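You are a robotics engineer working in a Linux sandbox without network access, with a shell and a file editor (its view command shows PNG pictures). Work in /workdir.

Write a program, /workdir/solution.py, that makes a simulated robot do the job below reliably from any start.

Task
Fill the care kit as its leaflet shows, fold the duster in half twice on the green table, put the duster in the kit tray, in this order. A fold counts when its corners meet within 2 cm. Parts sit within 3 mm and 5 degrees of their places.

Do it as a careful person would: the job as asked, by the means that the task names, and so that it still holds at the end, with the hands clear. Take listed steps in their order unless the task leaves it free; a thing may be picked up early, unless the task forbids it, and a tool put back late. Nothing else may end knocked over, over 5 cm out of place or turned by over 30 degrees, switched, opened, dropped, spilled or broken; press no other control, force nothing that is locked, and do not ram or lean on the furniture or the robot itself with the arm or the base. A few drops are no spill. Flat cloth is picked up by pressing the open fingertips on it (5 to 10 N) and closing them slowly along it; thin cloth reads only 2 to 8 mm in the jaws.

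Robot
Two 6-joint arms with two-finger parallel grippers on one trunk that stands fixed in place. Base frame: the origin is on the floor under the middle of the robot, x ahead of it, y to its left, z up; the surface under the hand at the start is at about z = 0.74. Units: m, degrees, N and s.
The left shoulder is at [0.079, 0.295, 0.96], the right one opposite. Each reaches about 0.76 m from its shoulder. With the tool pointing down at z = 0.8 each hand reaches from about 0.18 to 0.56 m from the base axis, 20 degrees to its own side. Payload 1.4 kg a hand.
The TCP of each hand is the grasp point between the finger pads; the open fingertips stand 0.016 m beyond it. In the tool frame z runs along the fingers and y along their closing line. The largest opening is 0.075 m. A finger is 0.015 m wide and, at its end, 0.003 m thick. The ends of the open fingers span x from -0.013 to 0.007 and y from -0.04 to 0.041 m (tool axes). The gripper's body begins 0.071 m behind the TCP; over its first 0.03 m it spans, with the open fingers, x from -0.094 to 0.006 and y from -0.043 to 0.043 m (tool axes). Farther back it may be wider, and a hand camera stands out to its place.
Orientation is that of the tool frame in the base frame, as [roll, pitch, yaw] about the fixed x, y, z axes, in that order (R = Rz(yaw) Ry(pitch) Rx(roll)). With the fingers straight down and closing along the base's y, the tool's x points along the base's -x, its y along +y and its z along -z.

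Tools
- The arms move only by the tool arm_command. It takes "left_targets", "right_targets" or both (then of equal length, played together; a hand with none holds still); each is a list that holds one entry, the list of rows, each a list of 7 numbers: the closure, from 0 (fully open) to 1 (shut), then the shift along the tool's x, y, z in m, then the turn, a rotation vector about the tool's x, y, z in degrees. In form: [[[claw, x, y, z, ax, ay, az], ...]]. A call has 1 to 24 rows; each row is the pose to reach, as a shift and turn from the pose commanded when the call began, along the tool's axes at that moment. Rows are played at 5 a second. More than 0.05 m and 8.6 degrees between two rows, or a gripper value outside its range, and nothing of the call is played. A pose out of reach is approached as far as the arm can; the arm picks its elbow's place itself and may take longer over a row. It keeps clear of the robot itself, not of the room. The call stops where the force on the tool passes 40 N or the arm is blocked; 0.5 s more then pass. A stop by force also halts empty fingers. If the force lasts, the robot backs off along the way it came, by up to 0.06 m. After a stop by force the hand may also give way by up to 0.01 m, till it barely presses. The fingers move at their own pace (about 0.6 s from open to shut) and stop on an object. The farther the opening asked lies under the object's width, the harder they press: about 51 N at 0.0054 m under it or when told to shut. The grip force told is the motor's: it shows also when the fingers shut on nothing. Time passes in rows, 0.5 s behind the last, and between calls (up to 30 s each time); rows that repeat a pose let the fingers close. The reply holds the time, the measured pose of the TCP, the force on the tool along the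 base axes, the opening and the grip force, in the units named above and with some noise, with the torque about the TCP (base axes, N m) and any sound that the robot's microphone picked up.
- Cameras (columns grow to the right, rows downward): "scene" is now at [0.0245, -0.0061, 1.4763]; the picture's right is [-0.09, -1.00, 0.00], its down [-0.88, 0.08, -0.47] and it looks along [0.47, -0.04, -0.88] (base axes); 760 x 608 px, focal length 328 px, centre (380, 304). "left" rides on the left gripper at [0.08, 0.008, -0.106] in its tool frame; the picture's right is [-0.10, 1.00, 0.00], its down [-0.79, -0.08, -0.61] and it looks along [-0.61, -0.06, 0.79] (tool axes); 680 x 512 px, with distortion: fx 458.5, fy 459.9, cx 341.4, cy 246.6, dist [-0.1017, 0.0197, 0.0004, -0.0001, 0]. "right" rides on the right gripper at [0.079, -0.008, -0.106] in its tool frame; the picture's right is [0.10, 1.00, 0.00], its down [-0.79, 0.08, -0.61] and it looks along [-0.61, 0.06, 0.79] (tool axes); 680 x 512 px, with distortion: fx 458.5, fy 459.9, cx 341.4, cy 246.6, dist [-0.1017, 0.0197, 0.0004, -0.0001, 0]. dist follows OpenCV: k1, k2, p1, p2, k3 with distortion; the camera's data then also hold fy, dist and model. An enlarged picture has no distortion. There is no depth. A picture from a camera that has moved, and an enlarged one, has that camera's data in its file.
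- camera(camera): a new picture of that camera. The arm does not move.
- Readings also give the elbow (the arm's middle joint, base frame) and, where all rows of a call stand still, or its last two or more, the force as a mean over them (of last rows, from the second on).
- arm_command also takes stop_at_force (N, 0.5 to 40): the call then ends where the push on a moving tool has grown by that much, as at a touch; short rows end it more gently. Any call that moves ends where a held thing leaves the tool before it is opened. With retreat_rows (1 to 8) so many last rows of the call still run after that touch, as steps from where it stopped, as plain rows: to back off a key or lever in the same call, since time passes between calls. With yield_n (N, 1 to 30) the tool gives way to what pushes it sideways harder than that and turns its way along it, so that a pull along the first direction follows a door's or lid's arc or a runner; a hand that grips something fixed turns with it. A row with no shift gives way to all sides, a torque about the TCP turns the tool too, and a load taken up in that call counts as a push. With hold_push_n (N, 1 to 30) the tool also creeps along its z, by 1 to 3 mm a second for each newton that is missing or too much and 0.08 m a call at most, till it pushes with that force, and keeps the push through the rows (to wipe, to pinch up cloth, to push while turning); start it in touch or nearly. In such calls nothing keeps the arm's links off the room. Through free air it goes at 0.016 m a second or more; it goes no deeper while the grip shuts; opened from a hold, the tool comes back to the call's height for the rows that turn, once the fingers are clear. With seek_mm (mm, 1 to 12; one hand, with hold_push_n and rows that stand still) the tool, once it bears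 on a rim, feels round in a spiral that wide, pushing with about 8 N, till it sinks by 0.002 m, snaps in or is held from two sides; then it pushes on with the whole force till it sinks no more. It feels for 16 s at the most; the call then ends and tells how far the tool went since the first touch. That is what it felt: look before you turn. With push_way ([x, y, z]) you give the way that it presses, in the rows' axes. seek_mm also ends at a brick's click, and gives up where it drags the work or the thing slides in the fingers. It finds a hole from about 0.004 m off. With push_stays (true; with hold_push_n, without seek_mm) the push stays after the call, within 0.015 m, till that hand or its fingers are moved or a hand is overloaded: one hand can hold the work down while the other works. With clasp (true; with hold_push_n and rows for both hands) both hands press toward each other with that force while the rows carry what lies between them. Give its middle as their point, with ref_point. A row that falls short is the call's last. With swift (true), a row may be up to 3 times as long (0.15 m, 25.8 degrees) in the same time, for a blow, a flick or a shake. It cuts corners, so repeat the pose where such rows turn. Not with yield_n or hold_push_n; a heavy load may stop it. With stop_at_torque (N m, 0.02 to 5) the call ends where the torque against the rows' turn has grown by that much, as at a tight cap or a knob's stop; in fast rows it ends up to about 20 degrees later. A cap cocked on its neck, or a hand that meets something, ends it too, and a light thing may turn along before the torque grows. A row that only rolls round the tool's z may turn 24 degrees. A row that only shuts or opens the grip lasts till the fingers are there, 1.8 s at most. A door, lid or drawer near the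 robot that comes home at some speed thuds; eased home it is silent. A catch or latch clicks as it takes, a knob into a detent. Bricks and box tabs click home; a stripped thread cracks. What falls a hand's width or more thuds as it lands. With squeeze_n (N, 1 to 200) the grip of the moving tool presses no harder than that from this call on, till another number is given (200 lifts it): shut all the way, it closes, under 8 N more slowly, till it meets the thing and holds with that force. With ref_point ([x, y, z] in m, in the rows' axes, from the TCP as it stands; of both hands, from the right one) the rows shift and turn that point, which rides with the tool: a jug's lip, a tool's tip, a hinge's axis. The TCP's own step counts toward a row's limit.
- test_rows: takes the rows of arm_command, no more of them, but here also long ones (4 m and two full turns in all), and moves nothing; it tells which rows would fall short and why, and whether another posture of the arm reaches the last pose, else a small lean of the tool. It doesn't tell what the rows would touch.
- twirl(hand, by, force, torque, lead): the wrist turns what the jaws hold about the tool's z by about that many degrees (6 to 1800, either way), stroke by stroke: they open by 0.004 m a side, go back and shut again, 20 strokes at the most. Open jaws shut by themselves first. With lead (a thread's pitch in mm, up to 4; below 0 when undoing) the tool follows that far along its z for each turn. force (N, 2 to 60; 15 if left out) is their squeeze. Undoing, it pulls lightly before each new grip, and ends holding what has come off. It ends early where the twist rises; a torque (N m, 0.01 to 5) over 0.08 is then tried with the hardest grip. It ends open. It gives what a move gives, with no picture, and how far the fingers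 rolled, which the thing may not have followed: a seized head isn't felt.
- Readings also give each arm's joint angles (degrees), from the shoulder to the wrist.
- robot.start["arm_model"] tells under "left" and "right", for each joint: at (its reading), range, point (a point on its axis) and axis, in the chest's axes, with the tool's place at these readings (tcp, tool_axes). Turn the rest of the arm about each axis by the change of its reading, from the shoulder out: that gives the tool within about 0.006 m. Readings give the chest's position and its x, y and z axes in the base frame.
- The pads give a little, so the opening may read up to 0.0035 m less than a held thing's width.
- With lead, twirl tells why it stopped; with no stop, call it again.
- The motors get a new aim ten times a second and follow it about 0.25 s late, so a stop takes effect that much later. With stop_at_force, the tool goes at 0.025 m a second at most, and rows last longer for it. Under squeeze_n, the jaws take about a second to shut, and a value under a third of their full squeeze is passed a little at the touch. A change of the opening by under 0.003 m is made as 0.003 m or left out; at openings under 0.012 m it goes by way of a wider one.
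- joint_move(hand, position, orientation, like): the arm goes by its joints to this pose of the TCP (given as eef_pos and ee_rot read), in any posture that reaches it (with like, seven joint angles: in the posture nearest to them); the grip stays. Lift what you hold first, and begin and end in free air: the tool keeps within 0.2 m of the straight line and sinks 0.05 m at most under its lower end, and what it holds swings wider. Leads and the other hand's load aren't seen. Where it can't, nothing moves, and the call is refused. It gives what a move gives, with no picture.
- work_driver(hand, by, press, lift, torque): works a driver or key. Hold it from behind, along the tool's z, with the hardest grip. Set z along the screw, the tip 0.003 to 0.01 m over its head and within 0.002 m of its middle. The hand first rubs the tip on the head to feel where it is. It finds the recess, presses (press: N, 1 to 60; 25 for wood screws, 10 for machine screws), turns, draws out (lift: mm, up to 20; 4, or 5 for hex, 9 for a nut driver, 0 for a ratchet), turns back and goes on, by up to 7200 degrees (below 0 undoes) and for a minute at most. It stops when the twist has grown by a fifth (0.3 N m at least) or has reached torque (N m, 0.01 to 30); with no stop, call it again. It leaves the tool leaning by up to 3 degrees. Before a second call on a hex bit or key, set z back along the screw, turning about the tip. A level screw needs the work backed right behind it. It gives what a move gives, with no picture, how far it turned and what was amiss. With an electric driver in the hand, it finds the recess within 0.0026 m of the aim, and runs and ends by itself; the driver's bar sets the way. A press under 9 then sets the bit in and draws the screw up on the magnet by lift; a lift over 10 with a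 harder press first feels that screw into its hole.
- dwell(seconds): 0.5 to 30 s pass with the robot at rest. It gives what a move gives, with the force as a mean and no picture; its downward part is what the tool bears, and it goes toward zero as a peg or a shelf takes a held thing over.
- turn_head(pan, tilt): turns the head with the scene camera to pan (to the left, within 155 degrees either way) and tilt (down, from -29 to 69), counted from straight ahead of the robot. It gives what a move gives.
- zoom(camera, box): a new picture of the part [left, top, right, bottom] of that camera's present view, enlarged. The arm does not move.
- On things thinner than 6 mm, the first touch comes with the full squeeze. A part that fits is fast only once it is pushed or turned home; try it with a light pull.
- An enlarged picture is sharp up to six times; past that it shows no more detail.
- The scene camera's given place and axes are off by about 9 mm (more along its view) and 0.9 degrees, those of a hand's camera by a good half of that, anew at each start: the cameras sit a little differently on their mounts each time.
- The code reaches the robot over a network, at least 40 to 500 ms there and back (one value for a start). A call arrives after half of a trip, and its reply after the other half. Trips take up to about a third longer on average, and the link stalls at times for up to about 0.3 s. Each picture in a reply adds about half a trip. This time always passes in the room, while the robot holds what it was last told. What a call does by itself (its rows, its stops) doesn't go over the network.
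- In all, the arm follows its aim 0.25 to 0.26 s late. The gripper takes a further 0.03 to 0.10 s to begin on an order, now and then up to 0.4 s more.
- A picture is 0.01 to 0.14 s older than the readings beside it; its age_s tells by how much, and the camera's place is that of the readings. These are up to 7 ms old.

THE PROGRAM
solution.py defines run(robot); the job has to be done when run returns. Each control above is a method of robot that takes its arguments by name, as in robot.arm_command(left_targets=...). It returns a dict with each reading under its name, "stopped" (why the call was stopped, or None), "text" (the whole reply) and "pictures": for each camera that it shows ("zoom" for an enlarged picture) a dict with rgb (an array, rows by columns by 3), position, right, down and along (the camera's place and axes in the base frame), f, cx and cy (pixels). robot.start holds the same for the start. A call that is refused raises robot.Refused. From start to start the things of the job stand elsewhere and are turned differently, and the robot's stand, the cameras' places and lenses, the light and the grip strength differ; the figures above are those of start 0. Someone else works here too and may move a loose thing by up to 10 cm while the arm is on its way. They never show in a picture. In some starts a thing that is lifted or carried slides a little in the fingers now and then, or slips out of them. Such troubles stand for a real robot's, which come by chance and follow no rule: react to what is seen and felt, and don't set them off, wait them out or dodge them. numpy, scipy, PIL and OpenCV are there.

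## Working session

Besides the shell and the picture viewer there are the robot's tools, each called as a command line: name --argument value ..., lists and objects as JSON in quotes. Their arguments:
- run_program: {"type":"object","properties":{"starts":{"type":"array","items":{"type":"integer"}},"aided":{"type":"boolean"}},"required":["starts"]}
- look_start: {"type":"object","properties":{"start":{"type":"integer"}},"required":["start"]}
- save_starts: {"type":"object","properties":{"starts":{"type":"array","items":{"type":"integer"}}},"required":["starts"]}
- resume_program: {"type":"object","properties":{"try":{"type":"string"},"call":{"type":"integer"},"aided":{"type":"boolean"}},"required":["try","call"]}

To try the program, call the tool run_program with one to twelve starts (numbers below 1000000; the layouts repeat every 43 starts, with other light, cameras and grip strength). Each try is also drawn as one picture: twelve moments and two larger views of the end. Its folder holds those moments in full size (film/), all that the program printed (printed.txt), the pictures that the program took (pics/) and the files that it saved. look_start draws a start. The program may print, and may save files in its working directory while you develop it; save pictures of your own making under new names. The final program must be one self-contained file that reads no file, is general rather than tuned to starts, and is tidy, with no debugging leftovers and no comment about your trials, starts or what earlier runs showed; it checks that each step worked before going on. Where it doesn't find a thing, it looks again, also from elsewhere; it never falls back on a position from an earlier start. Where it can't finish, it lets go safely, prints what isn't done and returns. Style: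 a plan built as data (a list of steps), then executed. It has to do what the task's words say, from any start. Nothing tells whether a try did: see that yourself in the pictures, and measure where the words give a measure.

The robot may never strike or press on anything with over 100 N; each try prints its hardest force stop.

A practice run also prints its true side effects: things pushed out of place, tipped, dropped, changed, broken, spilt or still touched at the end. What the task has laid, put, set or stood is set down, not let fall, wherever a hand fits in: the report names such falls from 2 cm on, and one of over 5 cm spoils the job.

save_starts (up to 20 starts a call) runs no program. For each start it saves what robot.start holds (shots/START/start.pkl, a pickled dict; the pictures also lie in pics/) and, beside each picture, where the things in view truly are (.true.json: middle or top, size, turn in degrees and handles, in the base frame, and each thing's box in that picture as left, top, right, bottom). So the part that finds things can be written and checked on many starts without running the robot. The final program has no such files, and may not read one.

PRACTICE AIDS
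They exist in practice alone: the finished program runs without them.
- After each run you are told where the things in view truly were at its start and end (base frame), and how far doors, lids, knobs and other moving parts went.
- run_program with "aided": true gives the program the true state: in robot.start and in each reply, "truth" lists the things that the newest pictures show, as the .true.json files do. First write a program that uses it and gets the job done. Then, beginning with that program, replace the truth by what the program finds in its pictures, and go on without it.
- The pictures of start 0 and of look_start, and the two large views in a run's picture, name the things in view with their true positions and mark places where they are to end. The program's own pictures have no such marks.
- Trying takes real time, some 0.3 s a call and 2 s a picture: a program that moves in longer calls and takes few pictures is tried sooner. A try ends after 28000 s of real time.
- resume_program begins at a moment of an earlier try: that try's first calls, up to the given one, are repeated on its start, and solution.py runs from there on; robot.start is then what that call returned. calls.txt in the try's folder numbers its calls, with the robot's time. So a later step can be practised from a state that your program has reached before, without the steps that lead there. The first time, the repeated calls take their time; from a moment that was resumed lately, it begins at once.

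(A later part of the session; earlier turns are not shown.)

```bash
cd /workdir && cat dev/devx.py | cut -c1-400 && cat dev/ya.py dev/yb.py dev/yd.py
```

```text
import pickle, time
np.set_printoptions(precision=3,suppress=True,linewidth=170)
LAY={0: [0.423, 0.032, 0.535, -0.02], 1: [0.499, -0.004, 0.585, -0.07], 2: [0.413, 0.119, 0.535, 0.08], 3: [0.499, 0.02, 0.585, -0.02], 4: [0.439, 0.134, 0.535, 0.08], 5: [0.474, 0.029, 0.585, -0.02], 6: [0.479, 0.073, 0.585, 0.03], 7: [0.445, -0.034, 0.535, -0.07], 8: [0.434, 0.024, 0.535, -0.02], 9: [0.51, 0.149, 0.585, 0.08], 10: [0.489, 0.084, 0.585, 0.03], 11: [0.488, -0.079, 0.585, -0.12], 1
def layout(robot):
    T=robot.start['truth']; k=[t for t in T if t['name']=='duster'][0]['centre'][:2]+[t for t in T if t['name']=='green table'][0]['top'][:2]
    return min(LAY,key=lambda s:norm(np.subtract(LAY[s],k)))
def to_map(c,P):
    t=c.true_table; return (np.array(P,float)-[t[0],t[1],0])@about_z(np.degrees(c.table[2])).T+[c.table[0],c.table[1],0]
def setup(robot,arms=(0,1)):
    c=Cell(robot); c.true_table=[t for t in robot.start['truth'] if t['name']=='green table'][0]['top']
    c.survey_table(); c.survey_duster()
    for i in arms: c.calibrate(c.arms[i])
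    return c
def shot(c,at,w=0.25):
    half=np.array([1,.8])*w*1000*c.head.pixels_per_mm(at); m=c.head.project(at)
    return c.robot.zoom(camera='scene',box=[int(v) for v in np.r_[m-half,m+half]])['truth']
def cloth(c,tag,at=None,w=.25):
    T=shot(c,c.rim[0].mean(0) if at is None else at,w); t=[t for t in T if t['name']=='duster'][0]; C=to_map(c,t['own_corners'])
    open('tags.txt','a').write(f"{tag.replace(' ','_')} {c.robot.pics}\n")
    print(tag,(C*1e3-[0,0,740]).round().astype(int).tolist(),'top',t['top_z'],'open',t['lies_open']); return C
def mm(v): return (np.asarray(v)*1e3).round(1).tolist()
import builtins, traceback
_log=open('log.txt','w')
def print(*a): builtins.print(*a,file=_log,flush=True)
class Proxy:
    def __init__(s,r): s.r=r; s.start=r.start; s.Refused=r.Refused; s.f=open('replies.txt','w'); s.n=0; s.pics=0
    def __getattr__(s,name):
        def call(**k):
            r=getattr(s.r,name)(**k); s.n+=1; s.pics+=name in('camera','zoom')
            s.f.write(f"#{s.n} {name} { {a:(len(b[0]) if 'targets' in a else b) for a,b in k.items()} }\n")
            if name not in('camera','zoom'): s.f.write(r['text']+'\n')
            s.f.flush(); return r
        return call
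def run(robot):
    t0=time.time()
    try: experiment(Proxy(robot))
    except Exception: print(traceback.format_exc()[-600:])
    print('real',round(time.time()-t0))
def dump(c,name):
    c.call('dwell',seconds=.5); print('DUMP',name,c.robot.n)
    slim=lambda v:{k:x for k,x in v.__dict__.items() if k not in('rgb','smooth','tones')}
    pickle.dump(dict(arms=[(a.bias,a.doubt,a.opening) for a in c.arms],head=slim(c.head),rest={k:v for k,v in c.__dict__.items() if k not in('robot','left','right','arms','head')}),open(name+'.pkl','wb'))
def restore(robot,path):
    S=pickle.load(open(path,'rb')); c=Cell(robot); c.__dict__.update(S['rest']); c.head=object.__new__(View); c.head.__dict__.update(S['head'])
    for a,(b,d,o) in zip(c.arms,S['arms']): a.bias,a.doubt,a.opening=b,d,o
    return c
def next_job():
    import json; Q=json.load(open('/workdir/dev/queue.json')); json.dump(Q[1:],open('/workdir/dev/queue.json','w')); print('JOB',Q[0]); return Q[0]
def cached(robot,s,run='033',name='fold2'):
    c=restore(robot,f'/workdir/runs/{run}_start{s}/{name}.pkl'); c.left.opening=c.right.opening=WIDEST
    c.park(c.left); c.park(c.right); c.call('turn_head',pan=0,tilt=HEAD_TILT); return c
import os
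TIP=np.array([.005,0,.016]); XX=np.array([1.,0,0]); Y=np.array([0,1.,0])
def dirv(b): return about_z(b)[:,0]
def spread(C): return mm(max(norm(p-q) for p in C for q in C))
def ready(robot):
    s=layout(robot); path=f'/workdir/dev/cal/{s}.pkl'
    if os.path.exists(path):
        c=restore(robot,path); c.left.opening=c.right.opening=WIDEST; c.park(c.left); c.park(c.right); c.call('turn_head',pan=0,tilt=HEAD_TILT)
        c.rim=(np.array([[*LAY[s][:2],.74]]),None)
    else:
        c=setup(robot); dump(c,path[:-4])
    c.x0=c.table[0]-.308; return c,s
def pairs(tag,C): print(' ',tag,'SPREAD',spread(C),'far T-B',mm(C[2]-C[1])[:2],'held T-B',mm(C[3]-C[0])[:2],'held-far',mm((C[0]+C[3]-C[1]-C[2])/2)[:2])
CAM=box_points((.068,-.028,-.137),(.108,.028,-.097),.02); BODY=box_points((-.094,-.066,-.101),(.006,.066,-.071),.02); WR=box_points((-.075,-.035,-.2),(-.01,.035,-.1),.03)
def room(a,p):
    pts=p.outward(np.vstack([CAM,BODY,WR])); return min(a.leeway(p),np.maximum(pts[:,0]-.165,pts[:,2]-.84).min()+.002,pts[:,2].min()-.735)
def facing(c,m,u,half,lean,tilt,spare=.012):
    """u points left; tilt>0: tips point outward."""
    best=None
    for t in sorted(np.arange(tilt-48,tilt+49,3.),key=lambda t:abs(t-tilt)):
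        if abs(t)>45: continue
        T=turned(-u*np.radians(t)); P={a:placing(TIP,m+u*half*a.side,T@attitude(bearing(-u*a.side),lean)) for a in c.arms}
        r=min(room(a,p) for a,p in P.items())
        if best is None or r>best[0]: best=r,t,P
        if r>spare: break
    c.info.append((round(best[1]),round(best[0]*1e3))); return best[2]
def level(c,m,u,half,lean):
    P={}
    for a in c.arms:
        opts=[(l,t,placing(TIP,m+u*half*a.side,attitude(bearing(-u*a.side)+t*a.side,l))) for _,l,t in sorted((l-lean+1.3*abs(t),l,t) for l in range(lean,35,3) for t in range(-20,36,5))]
        l,t,P[a]=next((o for o in opts if room(a,o[2])>.012),None) or max(opts,key=lambda o:room(a,o[2])); c.info.append(('L',l,t))
    return P
def follow(c,W,**k): return c.move({a:[P[a] for P in W] for a in W[0]},limp=True,**k)
def down(c,arms): return np.mean([a.reading.axes.T@-UP for a in arms],0).tolist()
def gather(c,poses,w,force,out=0.,u=Y,step=0.,inward=XX):
    """step: how much higher the finger on the `inward` side stands."""
    arms=list(poses); c.grip(arms,w); tip=lambda x:np.arcsin(step/max(x,.02)); ax=np.cross(inward,UP)
    poses={a:p.turned_about(p.outward(TIP),turned(ax*tip(w))).shifted(UP*step/2) for a,p in poses.items()}
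    for a,p in poses.items(): c.travel(a,p.shifted(-p.axes[:,2]*.04),height=.84)
    low={a:p.shifted(UP*.007) for a,p in poses.items()}
    c.move({a:[p] for a,p in low.items()},step=.01); c.settle(low)
    n=min(14,int(w/.0032)); ws=[w]*8+list(np.linspace(w,0,n+1)[1:])+[0]*2
    c.play({a:[(a.reading.turned_about(a.reading.outward(TIP),turned(ax*(tip(x)-tip(w)))).shifted(u*a.side*out*min(1,i/8)),x) for i,x in enumerate(ws)] for a in arms},limp=True,hold_push_n=force,push_way=down(c,arms))
    print(' shut',[mm(a.pose.outward(TIP)-p.outward(TIP)) for a,p in poses.items()],[a.width for a in arms],c.stopped and c.stopped[:60]); return {a:a.pose.outward(TIP) for a in arms}
def note(c,tag): open('tags.txt','a').write(f"{tag} {c.robot.pics}\n")
def peek(c,a,tag,box=(170,90,510,345)): c.from_hand(a,box); note(c,tag)
def clear(c,arms):
    if len(arms)>1:
        d=unit(flat(c.left.pose.at-c.right.pose.at))
        c.move({a:[a.drawn_in(a.pose.shifted(UP*.03+d*a.side*.03+[0,.05*a.side,0]))] for a in arms})
    for a in sorted(arms,key=lambda a:a.pose.at[0]): c.park(a)
def let_go(c,arms,way,w=.022):
    c.grip(arms,w,4,limp=True)
    c.move({a:[a.drawn_in(a.pose.shifted(-a.pose.axes[:,2]*d+way*e)) for d,e in((.012,.003),(.05,.006))] for a in arms},step=.008,limp=True)
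def fold1(c,inset=.025,lean=16,pull=.004,drag=.04,tilt=30,z=.008):
    c.survey_duster(); K=duster_corners(c.rim); C=cloth(c,'start'); c.info=[]
    u=unit(flat(K[0]+K[3]-K[1]-K[2])); M=at_height(K.mean(0),TABLE_Z); half=norm(K[0]+K[3]-K[1]-K[2])/4-inset
    end=np.array([np.clip(.35,c.x0+.05,c.x0+.13),max(0,c.table[1]+.045),TABLE_Z+z]); top=end+XX*(.17+drag)+UP*(.175-z)
    P=level(c,M,u,half,lean); gather(c,P,.037,6); half+=pull; assert min(a.width for a in c.arms)>.001
    W=[{a:p.shifted(UP*.03) for a,p in P.items()},facing(c,(M+UP*.175)*.7+top*.3,u,half,lean,0),facing(c,top,Y,half,lean,12)]; follow(c,W,step=.02)
    W=[facing(c,m,Y,half,lean,t) for m,t in (((top+end+XX*.02)/2-UP*drag*.2,tilt*.6),(end+XX*.02+UP*.006,tilt),(end,tilt))]; follow(c,W,step=.012)
    print(' plan',c.info); let_go(c,c.arms,-XX); clear(c,c.arms)
    C=cloth(c,'fold1',end+XX*.08); print('GAPS',mm(C[3]-C[0])[:2],mm(C[2]-C[1])[:2])
def rect(c):
    c.survey_duster(); K=duster_corners(c.rim)
    if norm(K[0]-K[1])<norm(K[1]-K[2]): K=np.roll(K,1,0)
    return at_height(K.mean(0),TABLE_Z),unit(flat(K[1]+K[2]-K[0]-K[3])),K
def spin(c,offset=-15,r=.10,force=3,stretch=.002,rows=22,gy=.0):
    M,u,K=rect(c); u=u*np.sign(-u[1]); h=bearing(u); G=np.array([np.clip(.43,c.x0+.18,c.x0+.225),max(0.,c.table[1]+gy),TABLE_Z])
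    def at(k): return {a:M+(G-M)*[min(1,1.5*k),np.clip(2*k-1,0,1),0]-a.side*dirv(h*(1-k)+offset)*(r+stretch*k) for a in c.arms}
    def path(k):
        P={}
        for a,p in at(k).items():
            head=.45*a.heading_to(p)-.55*90*a.side
            P[a]=next((q for q in (placing(TIP,p,attitude(head-(head-a.heading_to(p))*max(0,l-34)/14,l)) for l in range(22,45)) if a.reaches(q,.015)),placing(TIP,p,attitude(a.heading_to(p),44)))
        return P
    P=path(0); c.grip(c.arms,0)
    print(' spinplan',[[(round(a.leeway(p)*1e3),round(np.degrees(np.arccos(-p.axes[2,2])))) for a,p in path(k).items()] for k in(0,.5,1)])
    for a,p in P.items(): c.travel(a,p.shifted(UP*.03),height=.84)
    c.move({a:[p.shifted(UP*.006)] for a,p in P.items()},step=.01); pw=down(c,c.arms)
    c.grip(list(P),0,7,hold_push_n=force,push_way=pw); dz={a:(a.pose.outward(TIP)-P[a].outward(TIP))[2] for a in P}
    W=[path(k) for k in np.linspace(0,1,rows+1)[1:]]; W+=W[-1:]*2
    c.play({a:[(a.aim(w[a].shifted(UP*dz[a])),0) for w in W] for a in P},limp=True,hold_push_n=force,push_way=pw)
    print(' spun',c.stopped,mm(list(dz.values())),[mm(a.pose.outward(TIP)-W[-1][a].outward(TIP)) for a in P])
    c.move({a:[a.pose.shifted(UP*.04)] for a in P},step=.01); clear(c,list(P))
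    C=cloth(c,'turned',G); print('GAPS',mm(C[3]-C[0])[:2],mm(C[2]-C[1])[:2],'angle',round(bearing(C[1]+C[2]-C[0]-C[3])),'len',mm(norm(C[1]-C[0]))); return C
def near_end(c):
    c.survey_duster(); K=duster_corners(c.rim); K=K[np.argsort(K[:,0])]; near=K[:2][np.argsort(K[:2,1])]; far=K[2:][np.argsort(K[2:,1])]
    n=unit(flat(far.mean(0)-near.mean(0))); return at_height(near[0],TABLE_Z),at_height(near[1],TABLE_Z),n,np.cross(UP,n)
def flip(c,C,a0=-.002,w=.039,force=12,ia=.013,ic=.022,lean=28,pull=.003,tilt=-25,grip=.042,zl=.012,zs=.014,wo=.05,static=1,out=.004,side=.005,step=.0015):
    R,Lf=c.right,c.left; Cl,O,n,u=near_end(c); d=a0+w/2; c.info=[]
    ats={R:Cl+n*(d-.002)+u*ic,Lf:O+n*(d-.003)-u*ia}; M=(ats[R]+ats[Lf])/2; half=norm(ats[R]-ats[Lf])/2; v=unit(ats[Lf]-ats[R])
    got=gather(c,level(c,M,v,half,lean),w,force,out,u,step,n); half+=pull; peek(c,Lf,'jaws')
    D=cloth(c,'pinched',M+n*.1,.22); print(' gath',mm((D-C)@n)); M=at_height((got[R]+got[Lf])/2,TABLE_Z); assert min(a.width for a in c.arms)>.001
    F=max(c.x0+.195,.43); B=np.array([F-.178,M[1],TABLE_Z+.17])
    follow(c,[facing(c,M+UP*.025,u,half,lean,5),facing(c,(M+B)/2+UP*.01,u,half,lean,15),facing(c,B,Y,half,lean,15)],step=.015)
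    D=cloth(c,'dragged',B+[.18,0,-.17],.18); pairs('dragged',D)
    far=at_height(D[[1,2]].mean(0),TABLE_Z); n=unit(flat(far-B)-Y*(half+side)); u=np.cross(UP,n); E=far-u*(half+side)-n*grip; mid=E-n*.03; print(' F',mm(F),mm(far[:2]),'dir',round(bearing(n)))
    P=lambda x,z,t:facing(c,E+n*x+UP*z,u,half,lean,t)
    Q=P(0,zl,tilt); t=c.info[-1][0]; follow(c,[P(-.12,.135,5),P(-.075,.075,tilt*.7),P(-.04,.03,tilt),P(-.015,zl+.004,tilt),Q],step=.012); c.settle(Q,.002,1)
    D=cloth(c,'laid',mid,.14); pairs('laid',D); print(' far moved',mm(D[[1,2]].mean(0)-far)[:2]); peek(c,Lf,'h1')
    cl=n*np.cos(np.radians(t))+UP*np.sin(np.radians(t)); sh=-cl*wo/2*static+UP*(abs(cl[2])*wo/2*(1-abs(static)))
    c.play({a:[(a.aim(p.shifted(sh*k)),wo*k) for k in (.15,.3,.5,.75,1,1,1)] for a,p in Q.items()},limp=True); pairs('open',cloth(c,'open',mid,.14)); peek(c,Lf,'h2')
    x=sh@n-wo/2*cl@n
    def low(x,t):
        P(x+wo/2,zs,t); t=c.info.pop()[0]; return P(x+wo/2*np.cos(np.radians(t)),zs+wo/2*abs(np.sin(np.radians(t))),t)
    follow(c,[low(x+.004,0),low(.01,10),low(.04,15)],step=.008); peek(c,Lf,'h3')
    c.move({a:[a.drawn_in(a.pose.shifted(UP*.04))] for a in c.arms},step=.02,limp=True); print(' plan',c.info)
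    clear(c,c.arms); C=cloth(c,'fold2',mid,.14); pairs('END',C); print(' far moved',mm(C[[1,2]].mean(0)-far)[:2]); return C
def ends(rim,M,u,band=.022):
    d=rim[0]-M; near=abs(d@np.cross(UP,u))<band; t=d@u
    return t[near&(t<0)].max(),t[near&(t>0)].min()
def stow(c,C,w=.05,force=10,frac=.55,a0=-.008,tilt=30,step=.005):
    R=c.right; c.survey_duster(); K=duster_corners(c.rim); mid=at_height(K.mean(0),TABLE_Z); e=unit(flat(K[2]-K[1])); u=np.cross(UP,e)
    E=at_height(K[1]+(K[2]-K[1])*frac,TABLE_Z); t0,t1=ends(c.rim,E+u*.08,u); E=E+u*(.08+t0)
    def pose(p,h,t=0):
        Q=[placing(TIP,p,turned(dirv(h)*np.radians(t))@attitude(h,l)) for l in range(0,45,3)]; return next((q for q in Q if R.reaches(q,.015)),Q[-1])
    h=bearing(e); got=gather(c,{R:pose(E+u*(a0+w/2),h)},w,force,step=step,inward=u)[R]; D=cloth(c,'gripped',mid,.14); print(' moved',mm((D-C)@u)); peek(c,R,'edge')
    tray=np.array([c.table[0]-.146,c.table[1]-.266,.745]); L=.13; end=tray+[(frac-.5)*.16,-.065,.010]; H=.766+.175; top=at_height(end+Y*(L+.025),H)
    W=[pose(at_height(got+u*.01,.78),h),pose(at_height(got+u*.06,.85),h),pose(at_height(got+u*.09,H),h),pose(top,0)]
    V=[pose(at_height(top,.745+L+.015),0,5),pose(at_height(end+Y*(L*.5+.012),.745+L*.5),0,tilt*.6),pose(end+Y*.015+UP*.006,0,tilt),pose(end,0,tilt)]
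    print(' room',[round(R.leeway(p)*1e3) for p in W+V]); c.move({R:W},step=.012,limp=True); c.call('dwell',seconds=.5); D=cloth(c,'hang',tray+Y*.08+UP*.1,.18); print(' hang',mm(D-D.mean(0)))
    c.move({R:V},step=.008,limp=True); pairs('put',cloth(c,'put',tray,.16))
    let_go(c,[R],-Y,.03); c.park(R); C=cloth(c,'final',tray,.16); pairs('TRAY',C)
CLAMP=np.array([-.003,0,.016])
def edge_axes(d,theta,cam):
    z=d*np.sin(np.radians(theta))-UP*np.cos(np.radians(theta)); x=np.cross(UP,d); x=x*np.sign(x@cam); return np.stack([x,np.cross(z,x),z],1)
def iron(c,m,n,u,half,lean=28,force=3,wo=.075,static=1.,rows=14):
    P=level(c,m,u,half,lean); c.grip(c.arms,0)
    c.move({a:[a.pose.raised_to(.775),p.shifted(UP*.035),p.shifted(UP*.011)] for a,p in P.items()},step=.012); c.settle({a:p.shifted(UP*.011) for a,p in P.items()},.002,1)
    ws=[0]*7+list(np.linspace(0,wo,rows+1)[1:])+[wo]*2
    c.play({a:[(a.reading.shifted(n*x/2*static),x) for x in ws] for a in c.arms},limp=True,hold_push_n=force,push_way=down(c,c.arms))
    print(' ironed',[mm(a.pose.outward(TIP)-p.outward(TIP)) for a,p in P.items()],c.stopped); peek(c,c.left,'ir',(100,40,580,400))
    c.move({a:[a.drawn_in(a.pose.shifted(UP*.04))] for a in c.arms},step=.01,limp=True)
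def gather(c,poses,w,force,out=0.,u=Y,step={},inward=XX):
    arms=list(poses); c.grip(arms,w); tip=lambda a,x:np.arcsin(step.get(a,0)/max(x,.02)); ax=np.cross(inward,UP)
    poses={a:p.turned_about(p.outward(TIP),turned(ax*tip(a,w))).shifted(UP*step.get(a,0)/2) for a,p in poses.items()}
    for a,p in poses.items(): c.travel(a,p.shifted(-p.axes[:,2]*.04),height=.84)
    low={a:p.shifted(UP*.007) for a,p in poses.items()}
    c.move({a:[p] for a,p in low.items()},step=.01); c.settle(low)
    n=min(14,int(w/.0032)); ws=[w]*8+list(np.linspace(w,0,n+1)[1:])+[0]*2
    c.play({a:[(a.reading.turned_about(a.reading.outward(TIP),turned(ax*(tip(a,x)-tip(a,w)))).shifted(u*a.side*out*min(1,i/8)),x) for i,x in enumerate(ws)] for a in arms},limp=True,hold_push_n=force,push_way=down(c,arms))
    print(' shut',[mm(a.pose.outward(TIP)-p.outward(TIP)) for a,p in poses.items()],[a.width for a in arms],c.stopped and c.stopped[:60]); return {a:a.pose.outward(TIP) for a in arms}
def pin(c,a,at,lean=32,force=3,far=False):
    c.grip([a],0); Q=next((q for q in (placing(TIP,at,attitude(-90*a.side+t*a.side,lean)) for t in range(0,60,10)) if a.reaches(q,.012)))
    if far: c.travel(a,Q.shifted(UP*.03),height=.84)
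    c.move({a:[Q.shifted(UP*.03),Q.shifted(UP*.011)]},step=.012,limp=True); c.grip([a],0,7,hold_push_n=force,push_way=down(c,[a]),limp=True)
def lift(c,a,by): c.move({a:[a.drawn_in(a.pose.shifted(np.array(by)))]},step=.01,limp=True)
def flip(c,C,a0=-.004,w=.041,force=12,ia=.013,ic=.022,lean=28,pull=0,tilt=-25,grip=.036,zl=.012,out=.008,side=.016,wo=.03,fwd=.008,st=.0005,back=.025,wide=.004,**I):
    R,Lf=c.right,c.left; Cl,O,n,u=near_end(c); d=a0+w/2; c.info=[]
    ats={R:Cl+n*(d-.002)+u*ic,Lf:O+n*(d-.003)-u*ia}; M=(ats[R]+ats[Lf])/2; half=norm(ats[R]-ats[Lf])/2; v=unit(ats[Lf]-ats[R])
    got=gather(c,level(c,M,v,half,lean),w,force,out,u,{Lf:st},n); half=norm(got[R]-got[Lf])/2+pull; peek(c,Lf,'jaws')
    D=cloth(c,'pinched',M+n*.1,.22); print(' gath',mm((D-C)@n),'half',mm(half),'corner-tip',mm((D[[0,3]]-got[Lf])@u)); M=at_height((got[R]+got[Lf])/2,TABLE_Z); assert .001<min(a.width for a in c.arms)<.01
    F=max(c.x0+.2,.46); B=np.array([F-.178,M[1],TABLE_Z+.17])
    follow(c,[facing(c,M+UP*.025,u,half,lean,5),facing(c,(M+B)/2+UP*.01,u,half,lean,15),facing(c,B,Y,half,lean,15)],step=.015)
    D=cloth(c,'dragged',B+[.18,0,-.17],.18); pairs('dragged',D)
    far=at_height(D[[1,2]].mean(0),TABLE_Z); n=unit(flat(far-B)-Y*(half+side)); u=np.cross(UP,n); E=far-u*(half+side)-n*grip; mid=E-n*.03; print(' F',mm(F),mm(far[:2]),'dir',round(bearing(n)))
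    P=lambda x,z,t:facing(c,E+n*x+UP*z,u,half,lean,t)
    def st(tag): D=cloth(c,'_'+tag,mid,.14); pairs(tag,D); print('      far moved',mm(D[[1,2]].mean(0)-far)[:2],'z',mm(D[[0,3],2]-.74))
    Q=P(0,zl,tilt); follow(c,[P(-.12,.135,5),P(-.075,.075,tilt*.7),P(-.04,.03,tilt),P(-.015,zl+.004,tilt),Q],step=.012); c.settle(Q,.002,1)
    st('laid'); c.grip(c.arms,wo,6,limp=True); c.move({a:[a.drawn_in(a.pose.shifted(UP*.035+n*fwd))] for a in c.arms},step=.008,limp=True); st('open')
    iron(c,E-n*back,n,u,half+wide,**I); print(' plan',c.info); clear(c,c.arms); st('END'); return cloth(c,'fold2',mid,.14)
def stow(c,C,theta=45,w=.05,reach=.028,gap=0.,extra=.015,frac=.5,tl=40,need=.12):
    R,Lf=c.right,c.left
    def edge():
        c.survey_duster(); K=duster_corners(c.rim); mid=at_height(K.mean(0),TABLE_Z); e=unit(flat(K[2]+K[3]-K[1]-K[0])); u=np.cross(UP,e)
        E=mid+e*(frac-.5)*.16; t0,t1=ends(c.rim,E,u); return mid,e,u,E+u*t0
    mid,e,u,E=edge(); more=c.table[1]-.148+need-E[1]
    if more>.005:
        pin(c,Lf,E+u*.125,30,far=True); n=int(more/.005)+1
        c.play({Lf:[(Lf.reading.shifted(Y*(more+.004)*min(1,k/n)),0) for k in range(1,n+3)]},limp=True,hold_push_n=3,push_way=down(c,[Lf])); lift(c,Lf,UP*.04); c.park(Lf)
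        D=cloth(c,'slid',mid+Y*more,.14); pairs('slid',D); print('  by',mm(more),mm((D-C).mean(0))[:2]); C=D; mid,e,u,E=edge()
    pin(c,Lf,E+u*.115,35,far=True)
    c.grip([R],w); th=np.radians(theta); A=edge_axes(u,theta,-XX)
    P=placing(CLAMP,at_height(E+u*(reach+w/2*np.cos(th)),TABLE_Z+gap+(w/2+.0035)*np.sin(th)),A); out=P.shifted(-u*(reach+.012))
    c.travel(R,out.shifted(UP*.035),height=.84); c.move({R:[out.shifted(UP*.003)]},step=.02); c.settle({R:out},tries=2)
    c.move({R:[P,P]},step=.006); print(' in',mm(R.pose.at-P.at),c.stopped and c.stopped[:40],round(room(R,out)*1e3),'wall',mm(E[1]-c.table[1]+.148)); peek(c,R,'s1',(130,60,550,376))
    G=placing(CLAMP,at_height(E+u*(reach+.002),TABLE_Z+.006),A); c.play({R:[(R.aim(P.toward(G,k)),w*(1-k)) for k in np.linspace(0,1,9)[1:]]+[(R.aim(G),0)]*2},limp=True)
    lift(c,Lf,UP*.04+Y*.02); c.park(Lf)
    D=cloth(c,'scooped',mid,.14); print(' w',R.width,'moved',mm((D-C).mean(0))[:2]); pairs('scooped',D); peek(c,R,'s2',(130,60,550,376))
    tray=np.array([c.table[0]-.146,c.table[1]-.266,.745]); here=G.outward(CLAMP); L=.16-reach; end=tray+[(frac-.5)*.16,-.078+reach,.008]; H=.766+L+.025
    def pose(p,t):
        Q=[placing(CLAMP,p,turned(Y*np.radians(-l))@edge_axes(Y,k,-XX)) for _,k,l in sorted((k-t+2*l,k,l) for k in range(int(t),61,4) for l in range(0,31,5))]
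        return next((q for q in Q if R.reaches(q,.012)),Q[0])
    top=at_height(end+Y*(L+extra),H)
    W=[pose(at_height(here+Y*.012,.785),40),pose(at_height(here+Y*.035,.84),25),pose(at_height(here+Y*.04,H),10),pose(top,10)]
    V=[pose(at_height(top,.745+L+.004),10),pose(at_height(end+Y*(L*.5+.012),.745+L*.5),25),pose(end+Y*.015+UP*.006,tl-2),pose(end,tl)]
    print(' room',[(round(room(R,p)*1e3),round(np.degrees(np.arcsin(p.axes[1,2]))),round(np.degrees(np.arcsin(p.axes[0,2])))) for p in W+V]); c.move({R:W},step=.012,limp=True); c.call('dwell',seconds=.5); D=cloth(c,'hang',tray+Y*.08+UP*.1,.18); print('  air',mm(D-D.mean(0)))
    c.move({R:V},step=.008,limp=True); pairs('put',cloth(c,'put',tray,.16))
    cl=R.pose.axes[:,1]*np.sign(R.pose.axes[2,1]); P=R.pose.shifted(cl*.03*.35)
    c.play({R:[(R.aim(R.pose.toward(P,k)),.03*k) for k in(.33,.66,1,1)]},limp=True)
    c.move({R:[P.shifted(-Y*d+UP*e) for d,e in((.018,.003),(.036,.016),(.045,.05))]},step=.006,limp=True)
    c.park(R); C=cloth(c,'final',tray,.16); pairs('TRAY',C); print(' at',mm(C.mean(0)-tray))
def floor(c,P,m=.004):
    x,y=(P[:,:2]-[c.table[0]-.105,c.table[1]-.266]).T; z=np.full(len(P),.74)
    inside=(abs(x)<.158+m)&(abs(y)<.118+m); z[inside]=.766
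    z[(abs(x+.041)<.111-m)&(abs(y)<.112-m)]=.745; z[(x>.078)&inside]=.825; z[P[:,0]<.165+m]=.84; return z
def clearance(c,a,p,w):
    F=p.outward(np.vstack([finger_points(w,s) for s in(-1,1)])); B=p.outward(np.vstack([CAM,BODY,WR]))
    return min((F[:,2]-floor(c,F)).min()+.008,(B[:,2]-floor(c,B,.012)).min()-.004,a.leeway(p)-.01)
def hand(a,at,u,lean,tilt): return placing(TIP,at,turned(-u*np.radians(tilt))@attitude(bearing(-u*a.side),lean))
def pair(c,m,u,half,leans,tilt,w=0.,quiet=False,lower=0.):
    """Poses as near as possible to these leans and tilt. lower: the place is that of the lower finger, jaws this far open."""
    P={}; info=[]; n=np.cross(u,UP)
    for a,lean in zip(c.arms,leans):
        best=None
        for _,l,t in sorted((abs(t-tilt)+1.5*(l-lean),l,t) for l in range(lean,lean+21,5) for t in range(0,61,5)):
            p=hand(a,m+u*half*a.side,u,l,t).shifted((n*np.cos(np.radians(t))+UP*np.sin(np.radians(t)))*(lower/2+.0035*(lower>0))); r=clearance(c,a,p,max(w,lower))
            if best is None or r>best[0]: best=r,l,t,p
            if r>0: break
        P[a]=best[3]; info+=[best[1],best[2]]+([round(best[0]*1e3)] if best[0]<0 else [])
    if not quiet: c.info.append(tuple(info))
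    c.fits=len(info)==4; return P
def state(c,tag,at,w=.15):
    D=cloth(c,'_'+tag,at,w); E=D-D[1]; print(' ',tag,'SPREAD',spread(D),'vs B1: T2',mm(E[2])[:2],'T3',mm(E[3]),'B0',mm(E[0])); return D
def flip(c,C,a0=-.004,w=.041,force=12,ia=.013,ic=.022,lean=28,pull=0,tilt=-25,grip=.036,zl=.012,out=.008,side=.016,wo=.03,fwd=.008,st=.0005):
    R,Lf=c.right,c.left; Cl,O,n,u=near_end(c); d=a0+w/2; c.info=[]
    ats={R:Cl+n*(d-.002)+u*ic,Lf:O+n*(d-.003)-u*ia}; M=(ats[R]+ats[Lf])/2; half=norm(ats[R]-ats[Lf])/2; v=unit(ats[Lf]-ats[R])
    got=gather(c,level(c,M,v,half,lean),w,force,out,u,{Lf:st},n); half=norm(got[R]-got[Lf])/2+pull; peek(c,Lf,'jaws')
    D=cloth(c,'_pinched',M+n*.1,.22); print(' gath',mm((D-C)@n),'half',mm(half)); M=at_height((got[R]+got[Lf])/2,TABLE_Z); assert .001<min(a.width for a in c.arms)<.01
    F=max(c.x0+.215,.48); B=np.array([F-.178,M[1],TABLE_Z+.17])
    follow(c,[facing(c,M+UP*.025,u,half,lean,5),facing(c,(M+B)/2+UP*.01,u,half,lean,15),facing(c,B,Y,half,lean,15)],step=.015)
    D=cloth(c,'_dragged',B+[.18,0,-.17],.18)
    far=at_height(D[[1,2]].mean(0),TABLE_Z); n=unit(flat(far-B)-Y*(half+side)); u=np.cross(UP,n); E=far-u*(half+side)-n*grip; mid=E-n*.03
    P=lambda x,z,t:facing(c,E+n*x+UP*z,u,half,lean,t)
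    Q=P(0,zl,tilt); follow(c,[P(-.12,.135,5),P(-.075,.075,tilt*.7),P(-.04,.03,tilt),P(-.015,zl+.004,tilt),Q],step=.012); c.settle(Q,.002,1)
    state(c,'flipped',mid); c.grip(c.arms,wo,6,limp=True); c.move({a:[a.drawn_in(a.pose.shifted(UP*.035+n*fwd))] for a in c.arms},step=.008,limp=True)
    clear(c,c.arms); return state(c,'rough',mid)
def shut_on(c,arms,Q,G,w):
    c.play({a:[(a.aim(Q[a].toward(G[a],k)),w*(1-k)) for k in np.linspace(0,1,8)[1:]]+[(a.aim(G[a]),0)]*2 for a in arms},limp=True)
def scoop(c,C,reach=.028,w=.05,tilt=50,pinned=True,leans=(30,22),ir=.026,il=.022,gap=.0015):
    R,Lf=c.right,c.left; c.survey_duster(); K=duster_corners(c.rim); u=unit(flat(K[0]-K[1])); n=np.cross(u,UP); M=at_height(K.mean(0),TABLE_Z); c.info=[]
    t0,t1=ends(c.rim,M-n*.045,u,.015); a,b=t0+ir,t1-il; half=(b-a)/2; M=M+u*(a+b)/2
    e=[ends(c.rim,M+u*half*s,n,.012)[0] for s in(1,-1)]; E=M+n*np.mean(e); print(' crease',mm(e),'half',mm(half),'far-crease',mm((C[1]-E)@n),'dir',round(bearing(n)))
    Q=pair(c,E+n*reach+UP*gap,u,half,leans,tilt,lower=w); G=pair(c,E+n*(reach+.002)+UP*.005,u,half,leans,c.info[-1][1]); O={a:p.shifted(-n*(reach+.014)) for a,p in Q.items()}
    def enter(arms):
        c.grip(arms,w,limp=True)
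        for a in arms: c.travel(a,O[a].shifted(UP*.04),height=.84)
        c.move({a:[O[a].shifted(UP*.003)] for a in arms},step=.02,limp=True); c.settle({a:O[a] for a in arms},tries=2)
        c.move({a:[Q[a],Q[a]] for a in arms},step=.006,limp=True); print(' in',[mm(a.pose.at-Q[a].at) for a in arms],c.stopped and c.stopped[:50])
        for a in arms: peek(c,a,'in'+a.name[0],(130,60,550,376))
        shut_on(c,arms,Q,G,w)
    if pinned:
        pin(c,Lf,E+n*.105+u*.01,30,far=True); enter([R]); lift(c,Lf,UP*.04+Y*.03); D=state(c,'half',M); print('   moved',mm((D-C)[1])[:2]); enter([Lf])
    else: enter(c.arms)
    D=state(c,'held',M); print('   moved',mm((D-C)[1])[:2],[a.width for a in c.arms],c.info); peek(c,Lf,'heldl',(130,60,550,376))
    return E+n*reach,u,half,leans
def hang_lay(c,M,u,half,leans,end,v,drag=.03,H=.152,tilt=45,tag='a',over=0.,shake=0):
    c.info=[]; n=np.cross(u,UP); k=np.cross(v,UP); top=at_height(end+k*(H-.02+drag),end[2]-.008+H); half+=.002
    P=lambda m,u,t:pair(c,m,u,half,leans,t)
    W=[P(at_height(M+n*.01,.775),u,40),P(at_height(M+n*.05,.83),u,25),P(at_height(M+n*.09,.74+H+over),u,10)]+[P(top+UP*over,v,10)]*(over>0)+[P(top,v,10)]; follow(c,W,step=.015)
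    if shake:
        for _ in range(2): c.play({a:[(a.aim(p.shifted(k*d)),0) for d in(.03,-.03,.03,-.03,0,0,0,0)] for a,p in W[-1].items()},limp=True,swift=True)
    D=cloth(c,'_hang'+tag,top-UP*.08,.2); print('  hang z',mm(D[:,2]-top[2]),'x',mm((D-top)@k)); peek(c,c.left,'hang'+tag,(130,60,550,376))
    follow(c,[P((top+end+k*.02)/2-UP*drag*.2,v,tilt*.6),P(end+k*.02+UP*.006,v,tilt-5),P(end,v,tilt)],step=.012); print('  plan',c.info); state(c,'laid'+tag,end+k*.06)
    Q={a:a.pose for a in c.arms}; w=.036; O={a:p.shifted(p.axes[:,1]*np.sign(p.axes[2,1])*w*.42) for a,p in Q.items()}
    c.play({a:[(a.aim(Q[a].toward(O[a],s)),w*s) for s in(.25,.5,.75,1,1)] for a in Q},limp=True); state(c,'open'+tag,end+k*.06); return Q,O,w
def to_tray(c,M,u,half,leans,H=.152,drag=.015):
    centre=np.array([c.table[0]-.146,c.table[1]-.266,.745])
    for dy,rho in sorted(((dy,rho) for dy in np.arange(.01,.12,.01) for rho in(0,12)),key=lambda o:o[0]+o[1]*.001):
        v=dirv(90+rho); k=np.cross(v,UP); z=.008 if dy<.035 else .03; end=centre+[-.012,dy,z]-k*.05; top=at_height(end+k*(H-.02+drag),.745+H+.028)
        if all((pair(c,m,v,half,leans,t,quiet=True),c.fits)[1] for m,t in((top,10),(top-UP*.028,10),(end,45))): break
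    print(' tray dy',mm(dy),'rho',rho)
    Q,O,w=hang_lay(c,M,u,half,leans,end,v,drag,H-(z-.008),tag='t',over=.028)
    c.move({a:[a.drawn_in(p.shifted(-p.axes[:,2]*d+UP*e)) for d,e in((.02,0),(.045,0),(.06,.03))] for a,p in O.items()},step=.008,limp=True)
    clear(c,c.arms); D=state(c,'TRAY',centre,.17); print('  at',mm(D[1]-centre))
```

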